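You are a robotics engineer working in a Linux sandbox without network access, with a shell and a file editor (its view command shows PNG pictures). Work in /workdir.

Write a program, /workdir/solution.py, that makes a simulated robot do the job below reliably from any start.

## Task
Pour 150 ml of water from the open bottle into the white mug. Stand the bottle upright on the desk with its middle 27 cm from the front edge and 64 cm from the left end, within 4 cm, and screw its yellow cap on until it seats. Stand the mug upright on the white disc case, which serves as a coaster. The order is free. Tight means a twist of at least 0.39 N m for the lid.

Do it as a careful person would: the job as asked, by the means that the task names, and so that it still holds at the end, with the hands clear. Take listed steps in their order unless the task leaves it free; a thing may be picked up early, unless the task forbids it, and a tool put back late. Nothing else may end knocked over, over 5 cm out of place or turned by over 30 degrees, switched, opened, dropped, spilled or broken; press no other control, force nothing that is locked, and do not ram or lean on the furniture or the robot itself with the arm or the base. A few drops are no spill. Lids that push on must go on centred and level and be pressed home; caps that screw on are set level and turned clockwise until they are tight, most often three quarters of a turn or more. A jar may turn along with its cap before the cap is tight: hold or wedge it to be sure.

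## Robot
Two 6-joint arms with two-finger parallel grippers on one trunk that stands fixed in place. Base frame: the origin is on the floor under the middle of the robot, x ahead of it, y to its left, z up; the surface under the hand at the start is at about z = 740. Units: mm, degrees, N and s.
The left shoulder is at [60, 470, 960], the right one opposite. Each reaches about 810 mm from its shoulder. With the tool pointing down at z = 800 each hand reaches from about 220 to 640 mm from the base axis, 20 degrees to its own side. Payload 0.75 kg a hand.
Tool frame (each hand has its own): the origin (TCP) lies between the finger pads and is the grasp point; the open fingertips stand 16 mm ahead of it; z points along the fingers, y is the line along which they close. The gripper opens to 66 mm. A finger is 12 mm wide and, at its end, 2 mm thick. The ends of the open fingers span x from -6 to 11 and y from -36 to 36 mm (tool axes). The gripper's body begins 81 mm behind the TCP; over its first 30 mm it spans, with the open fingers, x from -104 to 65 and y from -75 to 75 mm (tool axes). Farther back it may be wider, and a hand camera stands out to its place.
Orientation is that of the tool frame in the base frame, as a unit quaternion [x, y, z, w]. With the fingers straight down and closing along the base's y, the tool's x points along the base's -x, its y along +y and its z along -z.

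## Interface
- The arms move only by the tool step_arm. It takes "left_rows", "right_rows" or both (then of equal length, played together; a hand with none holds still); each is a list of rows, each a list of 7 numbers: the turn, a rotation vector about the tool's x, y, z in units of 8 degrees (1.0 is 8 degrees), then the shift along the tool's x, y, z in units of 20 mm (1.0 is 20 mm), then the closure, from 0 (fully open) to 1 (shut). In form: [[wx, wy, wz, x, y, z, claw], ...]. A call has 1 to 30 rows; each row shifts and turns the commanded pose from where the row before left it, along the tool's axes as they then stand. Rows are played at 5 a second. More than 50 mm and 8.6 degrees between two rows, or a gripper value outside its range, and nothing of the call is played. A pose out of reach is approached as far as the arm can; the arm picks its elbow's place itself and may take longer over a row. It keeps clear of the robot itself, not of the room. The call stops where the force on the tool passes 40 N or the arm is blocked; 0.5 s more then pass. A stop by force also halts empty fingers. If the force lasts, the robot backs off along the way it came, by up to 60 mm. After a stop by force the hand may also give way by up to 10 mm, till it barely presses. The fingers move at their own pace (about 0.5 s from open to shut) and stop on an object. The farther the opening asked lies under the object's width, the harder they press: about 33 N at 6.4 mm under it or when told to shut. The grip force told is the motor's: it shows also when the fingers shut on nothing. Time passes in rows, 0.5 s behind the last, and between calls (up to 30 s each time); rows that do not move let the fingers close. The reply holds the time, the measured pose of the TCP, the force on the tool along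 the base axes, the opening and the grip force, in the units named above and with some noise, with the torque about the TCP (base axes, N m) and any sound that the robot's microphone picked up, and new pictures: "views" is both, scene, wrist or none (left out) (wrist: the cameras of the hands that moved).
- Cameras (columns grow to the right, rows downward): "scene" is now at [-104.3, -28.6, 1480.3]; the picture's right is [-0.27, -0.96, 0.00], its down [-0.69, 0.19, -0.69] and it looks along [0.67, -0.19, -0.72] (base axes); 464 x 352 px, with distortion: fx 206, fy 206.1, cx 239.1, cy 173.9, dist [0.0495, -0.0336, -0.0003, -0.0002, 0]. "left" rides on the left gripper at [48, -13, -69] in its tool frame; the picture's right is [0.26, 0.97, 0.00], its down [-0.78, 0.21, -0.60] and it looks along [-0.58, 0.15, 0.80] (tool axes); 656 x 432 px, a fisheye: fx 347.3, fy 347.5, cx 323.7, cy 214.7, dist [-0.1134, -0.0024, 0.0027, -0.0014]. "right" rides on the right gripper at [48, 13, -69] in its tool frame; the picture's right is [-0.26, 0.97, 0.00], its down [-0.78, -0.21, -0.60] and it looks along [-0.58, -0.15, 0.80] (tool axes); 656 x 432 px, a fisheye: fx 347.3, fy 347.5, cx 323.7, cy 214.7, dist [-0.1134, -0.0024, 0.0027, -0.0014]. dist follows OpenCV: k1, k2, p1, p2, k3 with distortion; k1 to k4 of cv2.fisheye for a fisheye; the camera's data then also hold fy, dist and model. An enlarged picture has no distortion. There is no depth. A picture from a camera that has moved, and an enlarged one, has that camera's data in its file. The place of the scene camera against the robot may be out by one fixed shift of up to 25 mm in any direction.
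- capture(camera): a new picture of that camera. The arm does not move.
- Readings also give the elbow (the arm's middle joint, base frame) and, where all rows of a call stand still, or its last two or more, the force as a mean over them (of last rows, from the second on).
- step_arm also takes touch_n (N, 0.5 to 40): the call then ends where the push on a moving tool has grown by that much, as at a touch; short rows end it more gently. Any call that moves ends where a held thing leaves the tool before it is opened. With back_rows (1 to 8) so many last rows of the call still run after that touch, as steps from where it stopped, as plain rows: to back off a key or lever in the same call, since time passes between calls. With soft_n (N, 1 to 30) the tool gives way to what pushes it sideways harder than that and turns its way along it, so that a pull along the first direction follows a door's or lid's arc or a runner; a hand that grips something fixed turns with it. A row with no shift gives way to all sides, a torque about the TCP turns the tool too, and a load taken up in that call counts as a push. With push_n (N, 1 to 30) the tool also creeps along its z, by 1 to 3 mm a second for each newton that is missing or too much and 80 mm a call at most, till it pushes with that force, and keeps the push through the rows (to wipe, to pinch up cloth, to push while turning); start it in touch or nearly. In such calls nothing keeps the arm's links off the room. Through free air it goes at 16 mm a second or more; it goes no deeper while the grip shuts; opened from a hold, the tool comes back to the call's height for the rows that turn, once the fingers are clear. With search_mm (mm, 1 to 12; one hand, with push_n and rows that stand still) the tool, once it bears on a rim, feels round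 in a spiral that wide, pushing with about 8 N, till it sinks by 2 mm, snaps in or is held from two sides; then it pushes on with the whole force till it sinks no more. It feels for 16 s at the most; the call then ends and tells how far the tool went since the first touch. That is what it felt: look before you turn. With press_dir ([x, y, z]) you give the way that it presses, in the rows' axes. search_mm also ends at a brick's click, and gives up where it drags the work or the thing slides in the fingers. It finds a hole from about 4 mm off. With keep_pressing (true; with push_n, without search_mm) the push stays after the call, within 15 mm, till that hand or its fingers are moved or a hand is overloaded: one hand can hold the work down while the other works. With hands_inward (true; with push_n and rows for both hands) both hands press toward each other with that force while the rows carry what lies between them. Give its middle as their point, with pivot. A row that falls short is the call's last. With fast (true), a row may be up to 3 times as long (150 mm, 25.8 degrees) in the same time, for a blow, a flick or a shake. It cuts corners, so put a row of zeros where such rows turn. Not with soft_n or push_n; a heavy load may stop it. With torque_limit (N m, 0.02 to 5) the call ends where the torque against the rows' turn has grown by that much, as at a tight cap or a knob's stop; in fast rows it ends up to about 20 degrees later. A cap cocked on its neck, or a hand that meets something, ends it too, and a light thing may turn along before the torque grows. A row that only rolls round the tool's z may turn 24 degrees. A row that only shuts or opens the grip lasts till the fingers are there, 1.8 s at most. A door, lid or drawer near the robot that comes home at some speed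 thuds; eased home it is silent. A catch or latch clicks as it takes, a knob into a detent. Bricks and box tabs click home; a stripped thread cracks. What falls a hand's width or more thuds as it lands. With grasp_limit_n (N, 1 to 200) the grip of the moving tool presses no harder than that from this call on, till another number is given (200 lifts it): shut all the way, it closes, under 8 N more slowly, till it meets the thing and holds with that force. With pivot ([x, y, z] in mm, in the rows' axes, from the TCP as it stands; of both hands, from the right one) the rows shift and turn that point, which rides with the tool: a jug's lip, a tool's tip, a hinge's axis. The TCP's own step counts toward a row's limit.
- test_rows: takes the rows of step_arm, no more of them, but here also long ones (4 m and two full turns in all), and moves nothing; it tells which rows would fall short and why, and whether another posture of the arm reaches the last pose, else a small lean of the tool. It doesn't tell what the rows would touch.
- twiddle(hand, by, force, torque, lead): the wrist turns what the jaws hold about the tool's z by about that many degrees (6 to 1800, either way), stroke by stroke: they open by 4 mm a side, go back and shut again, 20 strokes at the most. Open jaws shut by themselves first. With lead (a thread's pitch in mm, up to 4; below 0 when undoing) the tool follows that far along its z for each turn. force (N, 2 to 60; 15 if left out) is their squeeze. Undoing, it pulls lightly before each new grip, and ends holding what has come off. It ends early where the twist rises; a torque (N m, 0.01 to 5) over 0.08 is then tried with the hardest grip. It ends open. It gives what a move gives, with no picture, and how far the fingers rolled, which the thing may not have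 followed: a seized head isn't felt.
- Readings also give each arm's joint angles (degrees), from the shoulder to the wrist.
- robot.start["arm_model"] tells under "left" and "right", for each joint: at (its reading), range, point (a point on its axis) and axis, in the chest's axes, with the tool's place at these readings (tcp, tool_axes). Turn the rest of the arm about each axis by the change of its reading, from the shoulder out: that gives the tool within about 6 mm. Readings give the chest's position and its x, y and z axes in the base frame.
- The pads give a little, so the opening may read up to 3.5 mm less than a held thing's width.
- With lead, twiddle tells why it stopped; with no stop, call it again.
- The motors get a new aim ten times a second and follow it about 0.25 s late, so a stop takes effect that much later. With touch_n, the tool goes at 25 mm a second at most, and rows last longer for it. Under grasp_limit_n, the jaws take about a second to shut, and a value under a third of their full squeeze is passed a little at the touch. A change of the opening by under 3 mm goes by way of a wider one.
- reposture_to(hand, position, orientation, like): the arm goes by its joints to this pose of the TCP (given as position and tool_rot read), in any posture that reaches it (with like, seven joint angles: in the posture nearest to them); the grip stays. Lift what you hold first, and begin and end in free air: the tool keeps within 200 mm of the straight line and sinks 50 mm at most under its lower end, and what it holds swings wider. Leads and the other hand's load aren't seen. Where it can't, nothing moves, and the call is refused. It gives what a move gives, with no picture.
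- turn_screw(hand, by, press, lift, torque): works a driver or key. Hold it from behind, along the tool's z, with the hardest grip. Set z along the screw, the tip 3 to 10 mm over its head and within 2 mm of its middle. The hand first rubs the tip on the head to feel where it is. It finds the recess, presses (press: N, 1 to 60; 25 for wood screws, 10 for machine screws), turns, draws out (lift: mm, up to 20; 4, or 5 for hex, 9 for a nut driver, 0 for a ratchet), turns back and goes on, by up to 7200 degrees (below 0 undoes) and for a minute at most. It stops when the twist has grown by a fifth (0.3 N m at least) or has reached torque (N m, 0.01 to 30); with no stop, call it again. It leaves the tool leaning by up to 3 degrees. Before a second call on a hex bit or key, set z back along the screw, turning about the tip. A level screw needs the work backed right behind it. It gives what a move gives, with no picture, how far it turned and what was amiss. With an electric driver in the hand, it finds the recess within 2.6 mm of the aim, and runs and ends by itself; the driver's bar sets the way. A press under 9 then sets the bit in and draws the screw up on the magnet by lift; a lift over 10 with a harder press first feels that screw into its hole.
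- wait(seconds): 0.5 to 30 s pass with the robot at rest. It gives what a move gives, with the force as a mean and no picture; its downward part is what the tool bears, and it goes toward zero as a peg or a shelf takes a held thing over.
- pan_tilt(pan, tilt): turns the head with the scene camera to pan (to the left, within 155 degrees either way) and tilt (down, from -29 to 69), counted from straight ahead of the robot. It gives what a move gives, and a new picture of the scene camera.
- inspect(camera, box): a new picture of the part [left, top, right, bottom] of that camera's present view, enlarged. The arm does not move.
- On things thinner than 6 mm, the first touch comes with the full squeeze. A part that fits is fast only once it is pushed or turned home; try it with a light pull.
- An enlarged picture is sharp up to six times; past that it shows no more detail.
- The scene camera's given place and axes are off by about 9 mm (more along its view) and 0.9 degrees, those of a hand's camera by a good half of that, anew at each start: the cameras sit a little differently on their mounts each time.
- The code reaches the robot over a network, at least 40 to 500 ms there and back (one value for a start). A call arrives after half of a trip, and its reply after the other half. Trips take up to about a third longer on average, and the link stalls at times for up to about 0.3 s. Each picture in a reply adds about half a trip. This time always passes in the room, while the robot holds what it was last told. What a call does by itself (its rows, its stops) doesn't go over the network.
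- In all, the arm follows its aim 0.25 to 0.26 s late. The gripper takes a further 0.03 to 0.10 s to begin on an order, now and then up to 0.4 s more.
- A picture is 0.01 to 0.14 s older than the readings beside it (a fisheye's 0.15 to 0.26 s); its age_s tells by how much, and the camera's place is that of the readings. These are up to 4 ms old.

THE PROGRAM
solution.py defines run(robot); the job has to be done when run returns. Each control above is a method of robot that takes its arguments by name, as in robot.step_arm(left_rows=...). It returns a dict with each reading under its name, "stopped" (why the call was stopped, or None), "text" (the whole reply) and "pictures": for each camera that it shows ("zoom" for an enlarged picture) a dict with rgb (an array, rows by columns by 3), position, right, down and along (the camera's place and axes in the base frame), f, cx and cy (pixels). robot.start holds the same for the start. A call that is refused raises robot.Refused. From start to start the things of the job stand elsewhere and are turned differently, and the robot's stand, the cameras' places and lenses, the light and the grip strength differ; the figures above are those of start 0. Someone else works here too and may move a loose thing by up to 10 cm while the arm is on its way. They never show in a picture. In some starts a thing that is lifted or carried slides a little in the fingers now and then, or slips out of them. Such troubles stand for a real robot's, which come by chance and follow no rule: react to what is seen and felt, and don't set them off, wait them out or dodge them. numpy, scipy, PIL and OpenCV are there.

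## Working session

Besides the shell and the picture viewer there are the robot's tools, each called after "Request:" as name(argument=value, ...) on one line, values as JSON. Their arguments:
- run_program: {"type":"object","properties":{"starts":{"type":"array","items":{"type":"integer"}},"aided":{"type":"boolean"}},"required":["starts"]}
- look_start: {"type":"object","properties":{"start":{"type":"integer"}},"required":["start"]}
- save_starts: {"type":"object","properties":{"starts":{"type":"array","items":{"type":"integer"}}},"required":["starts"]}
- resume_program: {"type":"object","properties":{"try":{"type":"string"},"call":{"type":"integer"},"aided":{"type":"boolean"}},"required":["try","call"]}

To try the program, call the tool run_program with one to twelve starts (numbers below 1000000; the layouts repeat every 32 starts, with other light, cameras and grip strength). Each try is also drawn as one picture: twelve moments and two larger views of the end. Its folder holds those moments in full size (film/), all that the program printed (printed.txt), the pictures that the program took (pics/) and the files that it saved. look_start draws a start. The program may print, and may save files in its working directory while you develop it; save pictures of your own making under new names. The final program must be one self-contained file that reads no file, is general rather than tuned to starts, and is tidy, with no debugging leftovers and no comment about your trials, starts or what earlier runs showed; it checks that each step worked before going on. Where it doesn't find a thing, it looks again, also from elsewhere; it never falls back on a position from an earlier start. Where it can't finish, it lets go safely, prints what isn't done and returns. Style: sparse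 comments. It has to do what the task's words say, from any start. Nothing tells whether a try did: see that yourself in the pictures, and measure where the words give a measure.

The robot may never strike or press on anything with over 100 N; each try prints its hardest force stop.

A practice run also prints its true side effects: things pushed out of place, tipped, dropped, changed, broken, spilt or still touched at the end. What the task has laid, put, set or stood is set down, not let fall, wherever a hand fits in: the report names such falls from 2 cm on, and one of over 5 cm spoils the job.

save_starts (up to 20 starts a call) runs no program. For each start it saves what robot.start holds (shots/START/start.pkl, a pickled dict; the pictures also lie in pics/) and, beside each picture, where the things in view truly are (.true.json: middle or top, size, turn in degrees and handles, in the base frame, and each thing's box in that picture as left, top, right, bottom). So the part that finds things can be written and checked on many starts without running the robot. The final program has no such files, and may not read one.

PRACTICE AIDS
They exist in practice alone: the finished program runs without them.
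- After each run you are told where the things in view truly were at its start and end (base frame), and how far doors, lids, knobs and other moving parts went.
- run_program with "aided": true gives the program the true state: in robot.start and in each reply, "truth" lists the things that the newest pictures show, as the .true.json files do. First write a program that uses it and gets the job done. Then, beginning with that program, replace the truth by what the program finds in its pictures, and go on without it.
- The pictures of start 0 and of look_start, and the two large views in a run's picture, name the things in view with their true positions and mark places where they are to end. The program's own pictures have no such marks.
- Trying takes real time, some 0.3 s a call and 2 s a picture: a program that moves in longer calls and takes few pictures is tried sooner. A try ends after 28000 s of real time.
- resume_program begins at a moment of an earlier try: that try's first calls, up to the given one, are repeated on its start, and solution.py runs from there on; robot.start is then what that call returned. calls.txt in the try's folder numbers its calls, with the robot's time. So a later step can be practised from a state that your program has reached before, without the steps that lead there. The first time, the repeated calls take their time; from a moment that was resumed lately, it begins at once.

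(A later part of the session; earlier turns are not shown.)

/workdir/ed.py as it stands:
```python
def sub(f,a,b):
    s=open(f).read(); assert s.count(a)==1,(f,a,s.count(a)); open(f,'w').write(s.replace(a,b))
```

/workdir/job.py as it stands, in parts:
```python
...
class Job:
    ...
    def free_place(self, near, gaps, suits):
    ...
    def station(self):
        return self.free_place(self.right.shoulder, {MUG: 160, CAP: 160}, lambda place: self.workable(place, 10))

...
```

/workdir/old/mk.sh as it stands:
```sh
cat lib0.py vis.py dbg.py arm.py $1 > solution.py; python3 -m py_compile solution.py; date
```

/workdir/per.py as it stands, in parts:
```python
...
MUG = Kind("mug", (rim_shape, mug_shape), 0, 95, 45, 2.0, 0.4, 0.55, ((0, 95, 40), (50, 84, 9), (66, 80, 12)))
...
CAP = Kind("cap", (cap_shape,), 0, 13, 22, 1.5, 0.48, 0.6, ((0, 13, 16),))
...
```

```bash
cd /workdir && cat vis.py; cat t16.py; cat lg.py; cat t7.py; cat mk.sh ed.py dev.py
```

```text
LIGHT, GREEN, YELLOW, ANY = range(4)
FULL = np.array([0.12, 0.15, 0.25, 0.15])


def channels(rgb):
    c = np.log(rgb.astype(np.float32) + 10)
    light = c.mean(-1)
    bright = c[light >= np.percentile(light[::4, ::4], 60)][::7]
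    r, g, b = np.moveaxis(c - np.median(bright, axis=0), -1, 0)
    return np.dstack([light, np.maximum(g - np.maximum(r, b), 0), np.maximum(np.minimum(r, g) - b, 0), b - r])


def sample(img, uv):
    flat = np.clip(uv, -9999, 9999).astype(np.float32).reshape(-1, 2)
    n = len(flat)
    flat = np.pad(flat, ((0, -n % 1024), (0, 0))).reshape(-1, 1024, 2)
    out = cv2.remap(img, flat, None, cv2.INTER_LINEAR, borderMode=cv2.BORDER_REPLICATE)
    return out.reshape((-1,) + img.shape[2:])[:n].reshape(uv.shape[:-1] + img.shape[2:])


def line(a, b, inward, kind, n=12):
    a, b = np.asarray(a, float), np.asarray(b, float)
    P = a + (b - a) * np.linspace(0, 1, n)[:, None]
    return np.c_[P, np.tile(np.r_[unit(b - a), unit(inward), kind], (n, 1))]


def arc(r, z, mid, half, inward, kind, n=24):
    a = mid + np.radians(half) * (np.arange(n) + 0.5 - n / 2) * 2 / n
    out = np.c_[np.cos(a), np.sin(a), 0 * a]
    return np.c_[r * out + z * UP, np.cross(UP, out), inward[0] * out + inward[1] * UP, np.full(n, kind)]


def flanks(r, z0, z1, eye, kind, n=12):
    mid, half = facing(r, eye)
    outs = [along(np.degrees(mid) + s * half) for s in (1, -1)]
    return np.vstack([line(r * o + z0 * UP, r * o + z1 * UP, -o, kind, n) for o in outs])


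def facing(r, eye):
    return np.arctan2(eye[1], eye[0]), np.degrees(np.arccos(min(r / np.hypot(*eye[:2]), 0.95)))


def along(heading):
    return np.array([np.cos(np.radians(heading)), np.sin(np.radians(heading)), 0.0])


class Pose:
    def __init__(self, p, R=np.eye(3), score=0.0):
        self.p, self.R, self.score = np.array(p, float), R, score

    def __call__(self, P):
        return np.asarray(P, float) @ self.R.T + self.p

    def local(self, P):
        return (np.asarray(P, float) - self.p) @ self.R

    def __mul__(self, other):
        return Pose(self(other.p), self.R @ other.R)

    def inverse(self):
        return Pose(-self.p @ self.R, self.R.T)

    def moved(self, by):
        return Pose(self.p + by, self.R)

    def toward(self, other, n):
        w = rotvec(other.R @ self.R.T)
        return [Pose(self.p + (other.p - self.p) * t, spun(w * t) @ self.R) for t in np.arange(1, n + 1) / n]

    @property
    def up(self):
        return self.R[:, 2]


def outline(view, shape, pose):
    E = shape(pose.local(view.p))
    P = pose(E[:, :3])
    uv = view.pixel(P)
    t = unit(view.pixel(P + 0.1 * E[:, 3:6] @ pose.R.T) - uv + 1e-9)
    n = np.c_[t[:, 1], -t[:, 0]]
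    n *= np.where(((view.pixel(P + 0.1 * E[:, 6:9] @ pose.R.T) - uv) * n).sum(1) < 0, -1, 1)[:, None]
    return P, uv, n, E[:, 9].astype(int)


def contrast(view, img, uv, n, kind, gap):
    d = sample(img, uv + gap * n) - sample(img, uv - gap * n)
    d[..., ANY] = np.abs(d[..., LIGHT]) + np.abs(d[..., ANY])
    d = np.take_along_axis(d, np.broadcast_to(kind, d.shape[:-1])[..., None], -1)[..., 0]
    return d / FULL[kind] * view.shows(uv)


def search(view, shape, pose, shifts, step):
    P, _, n, kind = outline(view, shape, pose)
    px = max(step * view.scale(P.mean(0)), 1.4)
    img = view.blurred(0.45 * px)
    score = np.concatenate([
        np.clip(contrast(view, img, view.pixel(P + part[:, None]), n, kind, 0.6 * px), -1, 1).mean(1)
        for part in np.array_split(shifts, len(shifts) // 2000 + 1)])
    return score


def fit(views, shape, pose, slack=(30, 30, 30, 6, 6, 0), reaches=(4, 3, 2, 1.2, 0.8)):
    slack = np.maximum(np.array(slack, float), 1e-4)
    total = np.zeros(6)
    pose = Pose(pose.p, pose.R)
    for reach in reaches:
        found = [outline(v, shape, pose) for v in views]
        pivot = np.vstack([f[0] for f in found]).mean(0)
        J, e, w, tol, seen = [], [], [], [], 0
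        for view, (P, uv, n, kind) in zip(views, found):
            k = view.scale(pivot)
            px = max(reach * k, 2.0)
            s = np.linspace(-px, px, 41)
            gap = max(px / 6, 1.0)
            c = contrast(view, view.blurred(0.6 * gap), uv + s[:, None, None] * n, n, kind, gap)
            best = (np.sign(c) * np.sqrt(np.abs(c)) * (1 - 0.25 * (s[:, None] / px) ** 2 * (reach > 1.5))).argmax(0)
            G = np.stack([((view.pixel(P + 0.1 * a) - uv) * n).sum(1) * 10 / k for a in np.eye(3)], 1)
            J.append(np.c_[G, np.radians(np.cross(P - pivot, G))] @ np.kron(np.eye(2), pose.R))
            e.append(s[best] / k)
            w.append(np.clip(c[best, np.arange(len(P))], 0, 1) * (best % 40 > 0))
            tol.append(np.full(len(P), max(reach / 4, 0.6 / k)))
            seen += view.shows(uv).sum()
        J, e, w, tol = np.vstack(J), np.concatenate(e), np.concatenate(w), np.concatenate(tol)
        x = np.zeros(6)
        for widen in (4, 3, 2, 1.5, 1, 1, 1):
            W = w / (1 + ((e - J @ x) / (widen * tol)) ** 2) ** 2 / (3 * tol) ** 2
            x = np.linalg.solve(J.T * W @ J + np.diag(slack ** -2), J.T @ (W * e) - total / slack ** 2)
        total += x
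        dR = Rot.from_rotvec(pose.R @ x[3:], degrees=True).as_matrix()
        score = (w * (np.abs(e - J @ x) < 2 * tol)).sum() / max(seen, 30)
        pose = Pose(pivot + dR @ (pose.p - pivot) + pose.R @ x[:3], dR @ pose.R, score)
    return pose


def grid(*spans):
    axes = [np.arange(-round(half / step), round(half / step) + 1) * step for half, step in spans]
    return np.stack(np.meshgrid(*axes), -1).reshape(-1, len(spans)).astype(float)


def sight_grid(view, p, across, step, deep, deep_step):
    z = unit(p - view.p)
    x = unit(np.cross(view.R[:, 1], z))
    return grid((across, step), (across, step), (deep, deep_step)) @ np.array([x, np.cross(z, x), z])


def finger_shape(width):
    E = []
    for s in (1, -1):
        near, far = np.array([7.5, s * width / 2, 16]), np.array([-2.5, s * width / 2, 16])
        outer = near + [0, s * 1.55, 0]
        inner_run, outer_run = np.array([-0.352, s * 0.096, -1]), np.array([0.199, s * 0.439, -1])
        E += [line(far + inner_run, far + 20 * inner_run, [0, -s, 0], LIGHT),
              line(far + [1, 0, 0], near - [1, 0, 0], [0, -s, 0], LIGHT),
              line(outer + outer_run, outer + 20 * outer_run, [1, 0, 0.3], LIGHT)]
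    return lambda eye: np.vstack(E)


LABEL_R, LABEL_LOW, LABEL_HIGH = 32.4, 63.5, 112.4
RING_R, RING_LOW, RING_HIGH = 15.6, 198.1, 201.8


def label_shape(eye):
    mid, half = facing(LABEL_R, eye)
    half -= 4
    return np.vstack([arc(LABEL_R, LABEL_LOW, mid, half, (0, 1), GREEN, 32),
                      arc(LABEL_R, LABEL_HIGH - 1.3, mid, half, (0, 1), GREEN),
                      arc(LABEL_R, LABEL_HIGH, mid, half, (0, -1), GREEN, 12),
                      flanks(LABEL_R, LABEL_LOW + 1, LABEL_HIGH - 1, eye, ANY, 16)])


def ring_shape(eye):
    mid, half = facing(RING_R, eye)
    return np.vstack([arc(RING_R, RING_LOW, mid, half - 4, (0, 1), YELLOW, 20),
                      arc(RING_R, RING_HIGH, mid, half - 4, (0, -1), YELLOW, 20),
                      flanks(RING_R, RING_LOW + 1, RING_HIGH - 1, eye, YELLOW, 4)])


def bottle_shape(eye):
    return np.vstack([label_shape(eye), ring_shape(eye)])


MUG_R, MUG_H, MUG_WALL = 39.0, 95.0, 3.2
CASE = np.array([125.0, 142.0, 10.0])


def tube_side(C, T, radius, eye, toward, kind):
    n = unit(np.cross(T, C - eye))
    n *= np.sign((n * toward).sum(1))[:, None]
    return np.c_[C + radius * n, T, -n, np.full(len(C), kind)]


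def rim_shape(eye):
    E = arc(MUG_R - MUG_WALL / 2, MUG_H - MUG_WALL / 2, 0, 180, (1, 0), LIGHT, 64)
    C, T, out = E[:, :3], E[:, 3:6], E[:, 6:9]
    near = (out * (eye - C)).sum(1) > 0
    return np.vstack([tube_side(C, T, MUG_WALL / 2, eye, -out, LIGHT)[near],
                      tube_side(C, T, MUG_WALL / 2, eye, out, ANY)[~near],
                      arc(MUG_R - MUG_WALL + 0.3, MUG_H - 1, np.arctan2(-eye[1], -eye[0]), 80, (1, 0), LIGHT)])


def mug_shape(eye):
    return np.vstack([rim_shape(eye), flanks(MUG_R, 8, MUG_H - 6, eye, ANY, 12)])


def case_shape(eye):
    E = []
    for a, b in ((0, 1), (1, 0)):
        for s in (1, -1):
            out, run = s * np.eye(3)[a], np.eye(3)[b] * (CASE[b] / 2 - 3)
            mid = out * (CASE[a] / 2 - 0.5) + CASE[2] * UP
            E.append(line(mid - out * 0.7 - run, mid - out * 0.7 + run, -out, LIGHT, 16))
            if eye @ out > CASE[a] / 2:
                mid = mid - CASE[2] * UP
            E.append(line(mid + out * 0.5 - run, mid + out * 0.5 + run, out, LIGHT, 16))
    return np.vstack(E)


CAP_R, CAP_H = 15.6, 13.0
MOUTH, CROWN = 213.0, 217.5


def cap_shape(eye, low=0.0, high=CAP_H):
    mid, half = facing(CAP_R, eye)
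    return np.vstack([arc(CAP_R - 0.7, high - 0.4, mid + np.pi, 175 - half, (-1, 0), YELLOW),
                      arc(CAP_R, low + 0.3, mid, half - 5, (-1, 0), YELLOW),
                      flanks(CAP_R, high - CAP_H + 1, high - 2, eye, YELLOW, 4)])


def crown_shape(eye):
    return cap_shape(eye, RING_LOW, CROWN)


def collar_shape(eye):
    mid = np.arctan2(eye[1], eye[0])
    return np.vstack([arc(RING_R - 0.2, RING_LOW + 0.5, mid, 85, (-1, 0), YELLOW, 36),
                      arc(RING_R - 1.1, RING_HIGH, mid, 85, (1, 0), YELLOW, 36)])
import sys,time,pickle,json
exec(''.join(open(f).read() for f in ('lib0.py','vis.py','per.py','dbg.py','arm.py','job.py')))
def log(*a): pass
class R: pass
err=np.array([*map(float,sys.argv[1:3]),0]) if len(sys.argv)>2 else np.zeros(3)
for s in range(32):
    r=R(); r.start=pickle.load(open(f'shots/{s}/start.pkl','rb'))
    T={}
    for c in ['scene','left','right']:
        for t in json.load(open(f'shots/{s}/pics/000_{c}.true.json'))['things']: T[t['name']]=t
    j=Job(r); C=np.array(T['sealed white disc case']['centre'])-5*UP; off=C-[540,0,740]
    for a in j.arms: a.bias=err
    m=T['mug']; z=lambda p: np.array([p[0],p[1],740.])
    j.at={COASTER:Pose(C),MUG:Pose(z(m['centre']-19*along(m['yaw'])),turn(UP,m['yaw'])),BOTTLE:Pose(z(T['water bottle']['centre'])),CAP:Pose(off+[310,-200,740])}
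    j.goal=off+[390,-120,740]; t0=time.time()
    f=lambda p: p and (p.arm.side[0],round(p.room),round(p.first-p.arm.radial(j.at[MUG].p+err)),round(p.last-p.arm.radial(C+err)),p.side,p.lean)
    h=lambda a,p,*k: (lambda x: x if x is None else round(x-a.radial(p+err)))(j.side_heading(a,p,*k))
    o=f'{s} {off[:2].astype(int)} '
    try:
        p=j.plan_pinch()
        if not p:
            ways=j.pinches()[:40:8]
            pl=j.free_place(j.goal,{MUG:175,COASTER:175,CAP:85},lambda q: any(j.pinch_room(w,q)>0.7*w.room for w in ways)); o+=f'clear h {h(j.right,j.at[BOTTLE].p)} to {(pl-j.goal)[:2]} '; j.at[BOTTLE]=Pose(pl); p=j.plan_pinch()
        o+=f'{f(p)} '
        if p: j.at[MUG]=Pose(C+10*UP,turn(UP,m['yaw']+p.last-p.first))
        st=j.station(); o+=f'h {h(j.right,j.at[BOTTLE].p)} st {(st-j.goal)[:2]} {h(j.right,st)} {h(j.left,st)} G {h(j.left,j.goal,slice(4,5))} {h(j.left,j.goal)} d {apart(st,j.right.shoulder):.0f} {time.time()-t0:.1f}s'
    except Missed as e: o+=str(e)
    print(o)
import sys,re
# lg.py RUN [from] [to] [mode: b brief, m with last move of each group, a all]
L=open('runs/'+sys.argv[1]+'/log.txt').read().split('\n')
a=sys.argv[2] if len(sys.argv)>2 else ''; n=int(sys.argv[3]) if len(sys.argv)>3 else 999; mode=sys.argv[4] if len(sys.argv)>4 else 'b'
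i0=next(i for i,l in enumerate(L) if a in l); out=[]; view=''
ismove=lambda l: l.startswith(('left #','right #'))
goal=lambda l: l.split('goal')[1].split('err')[0] if ismove(l) else None
for i,l in enumerate(L[i0:],i0):
    if l.startswith('  view'): view=l.split()[1]; continue
    if ismove(l):
        if mode=='b' and not l.split(' w ')[1].split(' ',1)[1].strip(): continue
        if mode=='m' and i+1<len(L) and goal(L[i+1])==goal(l): continue
    l=re.sub(r"stops so far: \d+, the hardest at \d+ N","",l)
    l=re.sub(r'\[64.0, 64.0, 213.0\]|\[32.0, 32.0, 13.0\]|np.float64|water ','',l); l=re.sub(r'\.0\b','',l); l=re.sub(r'\.([ \]])',r'\1',l); l=re.sub(r' +',' ',l).replace('[ ','[').replace(' ]',']')
    if view and l.startswith((' see',' spot','watch','gauge')): l+=' v'+view
    out.append(l[:230])
print('\n'.join(out[:n]))
from dev import *
import sys
d=sys.argv[1]; cols=int(sys.argv[2]); sc=float(sys.argv[3])
ims=[]
for n in sys.argv[4:]:
    v=kept('runs/'+d,int(n)); im=np.clip(v.rgb*(170/np.percentile(v.rgb,85)),0,255).astype(np.uint8)
    im=cv2.resize(im,None,fx=sc,fy=sc,interpolation=cv2.INTER_AREA); cv2.putText(im,n,(4,16),0,.5,(255,0,0),1); ims.append(im)
save('pics/m.png',*ims,cols=cols)
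cat lib0.py vis.py per.py dbg.py arm.py $@ > solution.py; python3 -m py_compile solution.py; date
def sub(f,a,b):
    s=open(f).read(); assert s.count(a)==1,(f,a,s.count(a)); open(f,'w').write(s.replace(a,b))
import json,glob,os,pickle
exec(open('/workdir/lib0.py').read()+open('/workdir/vis.py').read()+open('/workdir/per.py').read())
from PIL import Image
np.set_printoptions(precision=2,suppress=True,linewidth=200)
def pic(f):
    j=json.load(open(f[:-4]+'.json')); j['rgb']=np.array(Image.open(f).convert('RGB')); return j
def load(f): return View(pic(f))
def pics(d,kind='zoom'): return sorted(glob.glob(f'{d}/pics/*_{kind}.png'))
def truth(d): return {t['name']:t for t in json.load(open(d+'/truth.json'))}
def recs(d): return [json.loads(l) for l in open(d+'/rec.txt')]
def grab(img,uv):
    uv=np.asarray(uv,np.float32)
    return cv2.remap(img,uv[...,0],uv[...,1],cv2.INTER_LINEAR)
def save(f,*ims,cols=None):
    cols=cols or len(ims)
    ims=[np.dstack([i]*3) if i.ndim==2 else i for i in ims]
    h=max(i.shape[0] for i in ims);w=max(i.shape[1] for i in ims)
    M=np.zeros((h*((len(ims)+cols-1)//cols),w*cols,3),np.uint8)
    for k,i in enumerate(ims): M[h*(k//cols):h*(k//cols)+i.shape[0],w*(k%cols):w*(k%cols)+i.shape[1]]=np.clip(i,0,255)
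    Image.fromarray(M).save(f)
def dots(img,uv,c=(255,0,0)):
    for u in np.asarray(uv).reshape(-1,2):
        if np.all(np.abs(u)<5000): cv2.circle(img,tuple(int(round(x*16)) for x in u),8,c,-1,cv2.LINE_AA,4)

def draw(v,shape,pose,im=None,c=(255,0,0)):
    if im is None: im=np.clip(v.rgb*(150/np.percentile(v.rgb,80)),0,255).astype(np.uint8)
    dots(im,outline(v,shape,pose)[1],c); return im
def kept(d,n):
    k=pickle.load(open(f'{d}/v{n:03d}.pkl','rb'))
    v=View(dict(position=k['p'],right=k['R'][:,0],down=k['R'][:,1],along=k['R'][:,2],f=k['K'][0,0],fy=k['K'][1,1],cx=k['K'][0,2],cy=k['K'][1,2],model=k['model'],dist=k['dist'],rgb=cv2.imdecode(k['png'],1)))
    v.side=k['side']
    if k['tool']: v.tool=Pose(*k['tool'][:2]); v.width=k['tool'][2]
    return v
```

```bash
cd /workdir && python3 - <<'E'
from ed import sub
sub('job.py','return self.free_place(self.right.shoulder, {MUG: 160, CAP: 160}','return self.free_place(self.goal + [-70, 70, 0], {MUG: 160, CAP: 160}')
E
python3 t16.py && sh mk.sh job.py
```

```text
0 [0 0] ('l', 15, 0, -15, -1, 30) h 40 st [-70.  80.] 30 -20 G 0 0 d 503 1.0s
1 [ 50 -50] clear h 20 to [-90.  10.] ('r', 16, 30, 0, -1, 37) h 50 st [-70.  80.] 30 -10 G 0 10 d 490 2.1s
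2 [0 0] ('l', 14, 0, -15, -1, 30) h 30 st [-70.  80.] 30 -20 G 0 0 d 502 1.1s
3 [ 50 -50] ('r', 13, -30, 0, 1, 37) h 10 st [-70.  80.] 30 -10 G 0 10 d 490 0.8s
4 [0 0] clear h 30 to [0. 0.] ('l', 19, -20, -15, -1, 30) h 40 st [-70.  80.] 30 -20 G 0 0 d 502 2.4s
5 [ 0 50] clear h 10 to [0. 0.] ('l', 19, 0, -15, -1, 22) h 30 st [-100.   80.] 30 -30 G 0 -10 d 532 2.2s
6 [ 0 50] clear h 10 to [0. 0.] ('l', 17, 0, 0, 1, 22) h 30 st [-100.   80.] 30 -30 G 0 -10 d 532 2.4s
7 [ 0 50] ('l', 16, 0, 0, -1, 22) h 20 st [-100.   80.] 30 -30 G 0 -10 d 532 1.0s
8 [0 0] ('l', 19, -20, -15, -1, 30) h 40 st [-70.  80.] 30 -20 G 0 0 d 503 1.0s
9 [  0 -50] clear h 30 to [0. 0.] ('r', 17, -20, 0, 1, 22) h 40 st [-70.  80.] 40 -20 G 0 0 d 460 2.4s
10 [ 0 50] clear h 10 to [0. 0.] ('l', 19, 0, -15, -1, 22) h 30 st [-100.   80.] 30 -30 G 0 -10 d 532 2.4s
11 [0 0] ('l', 19, -50, -15, -1, 30) h 30 st [-70.  80.] 30 -20 G 0 0 d 502 1.0s
12 [0 0] clear h 20 to [0. 0.] ('l', 19, 20, 15, 1, 30) h 40 st [-70.  80.] 30 -20 G 0 0 d 502 2.4s
13 [0 0] clear h 10 to [0. 0.] ('l', 15, 10, -15, -1, 30) h 40 st [-70.  80.] 30 -20 G 0 0 d 503 2.2s
14 [  0 -50] clear h 30 to [0. 0.] ('r', 17, -10, 0, -1, 22) h 40 st [-70.  80.] 40 -20 G 0 -10 d 461 2.3s
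15 [0 0] ('l', 14, 10, -15, -1, 30) h 30 st [-70.  80.] 30 -20 G 0 0 d 503 1.0s
16 [0 0] ('l', 19, -10, 15, 1, 30) h 30 st [-70.  80.] 30 -20 G 0 0 d 502 1.1s
17 [0 0] clear h 20 to [0. 0.] ('l', 19, 10, -15, -1, 30) h 40 st [-70.  80.] 30 -20 G 0 0 d 502 2.4s
18 [0 0] ('l', 15, 10, -15, -1, 30) h 40 st [-70.  80.] 30 -20 G 0 0 d 503 1.1s
19 [0 0] clear h 30 to [0. 0.] ('l', 16, -30, -15, -1, 30) h 40 st [-70.  80.] 30 -20 G 0 0 d 502 2.4s
20 [ 0 50] ('l', 17, -20, 0, -1, 22) h 20 st [-100.   80.] 30 -30 G 0 -10 d 532 1.1s
21 [  0 -50] clear h 30 to [0. 0.] ('r', 17, -20, 0, 1, 22) h 40 st [-70.  80.] 40 -20 G 0 0 d 460 2.3s
22 [0 0] ('l', 16, 30, 15, 1, 30) h 30 st [-70.  80.] 30 -20 G 0 0 d 502 1.1s
23 [0 0] ('l', 17, -60, 0, 1, 37) h 20 st [-70.  80.] 30 -20 G 0 0 d 502 0.9s
24 [0 0] clear h 20 to [0. 0.] ('l', 19, -10, 15, 1, 30) h 40 st [-70.  80.] 30 -20 G 0 0 d 503 2.2s
25 [  0 -50] ('r', 18, -50, 0, 1, 30) h 30 st [-70.  80.] 40 -20 G 0 -10 d 460 1.0s
26 [  0 -50] ('r', 19, -20, 0, 1, 30) h 40 st [-70.  80.] 40 -20 G 0 -10 d 461 1.0s
27 [ 50 -50] clear h 20 to [0. 0.] ('r', 11, -10, -15, -1, 30) h 40 st [-70.  80.] 30 -10 G 0 10 d 491 1.8s
28 [  0 -50] clear h 30 to [0. 0.] ('r', 17, 0, 0, 1, 22) h 40 st [-70.  80.] 40 -20 G 0 0 d 460 2.4s
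29 [ 0 50] ('l', 19, 0, 15, 1, 22) h 0 st [-100.   80.] 30 -30 G 0 -10 d 532 1.1s
30 [0 0] clear h 20 to [0. 0.] ('l', 19, 10, -15, -1, 30) h 40 st [-70.  80.] 30 -20 G 0 0 d 502 2.2s
31 [  0 -50] clear h 30 to [0. 0.] ('r', 18, 10, 0, 1, 22) h 40 st [-70.  80.] 40 -20 G 0 -10 d 460 2.3s
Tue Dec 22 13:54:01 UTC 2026
```

Request:
run_program(starts=[0,5,9,27], aided=true)

```text
start 0: the program ran to its end; ended at 409 s after 290 calls; force stops 1, the hardest at 40 N; side effects: none; picture: runs/020_start0/film.png
truly, at the start (base frame, mm): water bottle middle [433.0, -159.0, 846.0], turned 131.0 degrees; mug middle [398.0, 68.0, 787.0], turned 169.0 degrees; left desk end top [465.0, -105.0, 740.0], turned -90.0 degrees; sealed white disc case middle [540.0, 0.0, 745.0], turned -90.0 degrees; lid middle [310.0, -200.0, 746.0], turned -90.0 degrees; keyboard middle [465.0, -450.0, 753.0], turned -88.0 degrees; sponge middle [588.0, -210.0, 756.0]
truly, at the end (base frame, mm): water bottle middle [395.0, -120.0, 846.0], turned 136.0 degrees; mug middle [541.0, 0.0, 798.0], turned -147.0 degrees; left desk end top [465.0, -105.0, 740.0], turned -90.0 degrees; sealed white disc case middle [544.0, 4.0, 745.0], turned -90.0 degrees; microfibre cloth middle [601.0, 329.0, 743.0], its own corners [[424.0, 487.0, 743.0], [445.0, 164.0, 744.0], [767.0, 178.0, 743.0], [747.0, 500.0, 745.0]], 100% lying open; keyboard middle [465.0, -450.0, 753.0], turned -88.0 degrees; lid middle [395.0, -120.0, 950.0], turned 42.0 degrees
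truly, parts that move: monitor turns from 0 (shut) to -8 (open) degrees: 0 at the start, 0 to 0 on the way, 0 at the end
seat_mug: the right arm stopped: stopped in row 3 (right hand): the force on the tool passed its limit at 40 N (the readings are from after the stop); the commanded pose is now the measured one
Done, with about 161 ml in the mug.

start 5: the program ran to its end; ended at 483 s after 355 calls; force stops 0; side effects: none; picture: runs/020_start5/film.png
truly, at the start (base frame, mm): water bottle middle [408.0, -1.0, 846.0], turned 90.0 degrees; mug middle [375.0, 134.0, 787.0], turned -85.0 degrees; left desk end top [465.0, -55.0, 740.0], turned -90.0 degrees; sealed white disc case middle [540.0, 50.0, 745.0], turned -90.0 degrees; lid middle [310.0, -150.0, 746.0], turned -90.0 degrees; sponge middle [588.0, -160.0, 756.0]
truly, at the end (base frame, mm): water bottle middle [384.0, -84.0, 846.0], turned 142.0 degrees; mug middle [547.0, 22.0, 798.0], turned -106.0 degrees; left desk end top [465.0, -55.0, 740.0], turned -90.0 degrees; sealed white disc case middle [542.0, 48.0, 745.0], turned -90.0 degrees; keyboard middle [465.0, -400.0, 753.0], turned -88.0 degrees; microfibre cloth middle [601.0, 379.0, 743.0], its own corners [[424.0, 537.0, 743.0], [445.0, 214.0, 744.0], [768.0, 228.0, 743.0], [747.0, 550.0, 745.0]], 100% lying open; black headphones middle [684.0, -300.0, 783.0], turned -90.0 degrees; lid middle [384.0, -84.0, 950.0], turned 48.0 degrees; monitor middle [881.0, -534.0, 1087.0], turned to 0.0 degrees (shut 0.0, open -8.0); sponge middle [588.0, -160.0, 756.0]; first amplifier level knob middle [814.0, -573.0, 772.0], turned to 25.0 degrees (shut 0.0, open 270.0); earbud cord middle [735.0, -641.0, 742.0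]; second amplifier level knob middle [814.0, -590.0, 772.0], turned to 50.0 degrees (shut 0.0, open 270.0); snack bar middle [715.0, -172.0, 750.0], turned -6.0 degrees; third amplifier level knob middle [815.0, -606.0, 772.0], turned to 110.0 degrees (shut 0.0, open 270.0)
truly, parts that move: monitor turns from 0 (shut) to -8 (open) degrees: 0 at the start, 0 to 0 on the way, 0 at the end; first amplifier level knob turns from 0 (shut) to 270 (open) degrees: 25 at the start, 25 to 25 on the way, 25 at the end; second amplifier level knob turns from 0 (shut) to 270 (open) degrees: 50 at the start, 50 to 50 on the way, 50 at the end; third amplifier level knob turns from 0 (shut) to 270 (open) degrees: 110 at the start, 110 to 110 on the way, 110 at the end
Done, with about 148 ml in the mug.

start 9: the program ran to its end; ended at 513 s after 309 calls; force stops 0; side effects: none; picture: runs/020_start9/film.png
truly, at the start (base frame, mm): water bottle middle [389.0, -94.0, 846.0], turned 139.0 degrees; mug middle [392.0, 33.0, 787.0], turned 180.0 degrees; left desk end top [465.0, -155.0, 740.0], turned -90.0 degrees; sealed white disc case middle [540.0, -50.0, 745.0], turned -90.0 degrees; lid middle [310.0, -250.0, 746.0], turned -90.0 degrees
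truly, at the end (base frame, mm): water bottle middle [395.0, -174.0, 846.0], turned 134.0 degrees; mug middle [536.0, -47.0, 798.0], turned -163.0 degrees; left desk end top [465.0, -155.0, 740.0], turned -90.0 degrees; sealed white disc case middle [542.0, -48.0, 745.0], turned -90.0 degrees; lid middle [395.0, -174.0, 950.0], turned 47.0 degrees; microfibre cloth middle [601.0, 279.0, 743.0], its own corners [[424.0, 437.0, 743.0], [445.0, 114.0, 744.0], [767.0, 128.0, 743.0], [747.0, 450.0, 745.0]], 100% lying open; keyboard middle [465.0, -500.0, 753.0], turned -88.0 degrees; sponge middle [588.0, -260.0, 756.0]; black headphones middle [684.0, -400.0, 783.0], turned -90.0 degrees
truly, parts that move: monitor turns from 0 (shut) to -8 (open) degrees: 0 at the start, 0 to 0 on the way, 0 at the end
Done, with about 155 ml in the mug.

start 27: the program ran to its end; ended at 144 s after 95 calls; force stops 0; side effects: none; picture: runs/020_start27/film.png
truly, at the start (base frame, mm): water bottle middle [461.0, -87.0, 846.0], turned -56.0 degrees; mug middle [475.0, 37.0, 787.0], turned -90.0 degrees; left desk end top [515.0, -155.0, 740.0], turned -90.0 degrees; sealed white disc case middle [590.0, -50.0, 745.0], turned -90.0 degrees; lid middle [360.0, -250.0, 746.0], turned -90.0 degrees
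truly, at the end (base frame, mm): water bottle middle [434.0, -175.0, 846.0], turned -80.0 degrees; mug middle [475.0, 37.0, 787.0], turned -90.0 degrees; left desk end top [515.0, -155.0, 740.0], turned -90.0 degrees; sealed white disc case middle [590.0, -50.0, 745.0], turned -90.0 degrees; keyboard middle [515.0, -500.0, 753.0], turned -88.0 degrees; lid middle [360.0, -250.0, 746.0], turned -90.0 degrees
seat_mug: the right arm stopped: right hand out of reach, approached as far as the arm can
seat_mug: the right arm stopped: right hand out of reach, approached as far as the arm can
Not done: standing the mug on the case; pouring the water; screwing the cap on; standing the bottle in its place
```

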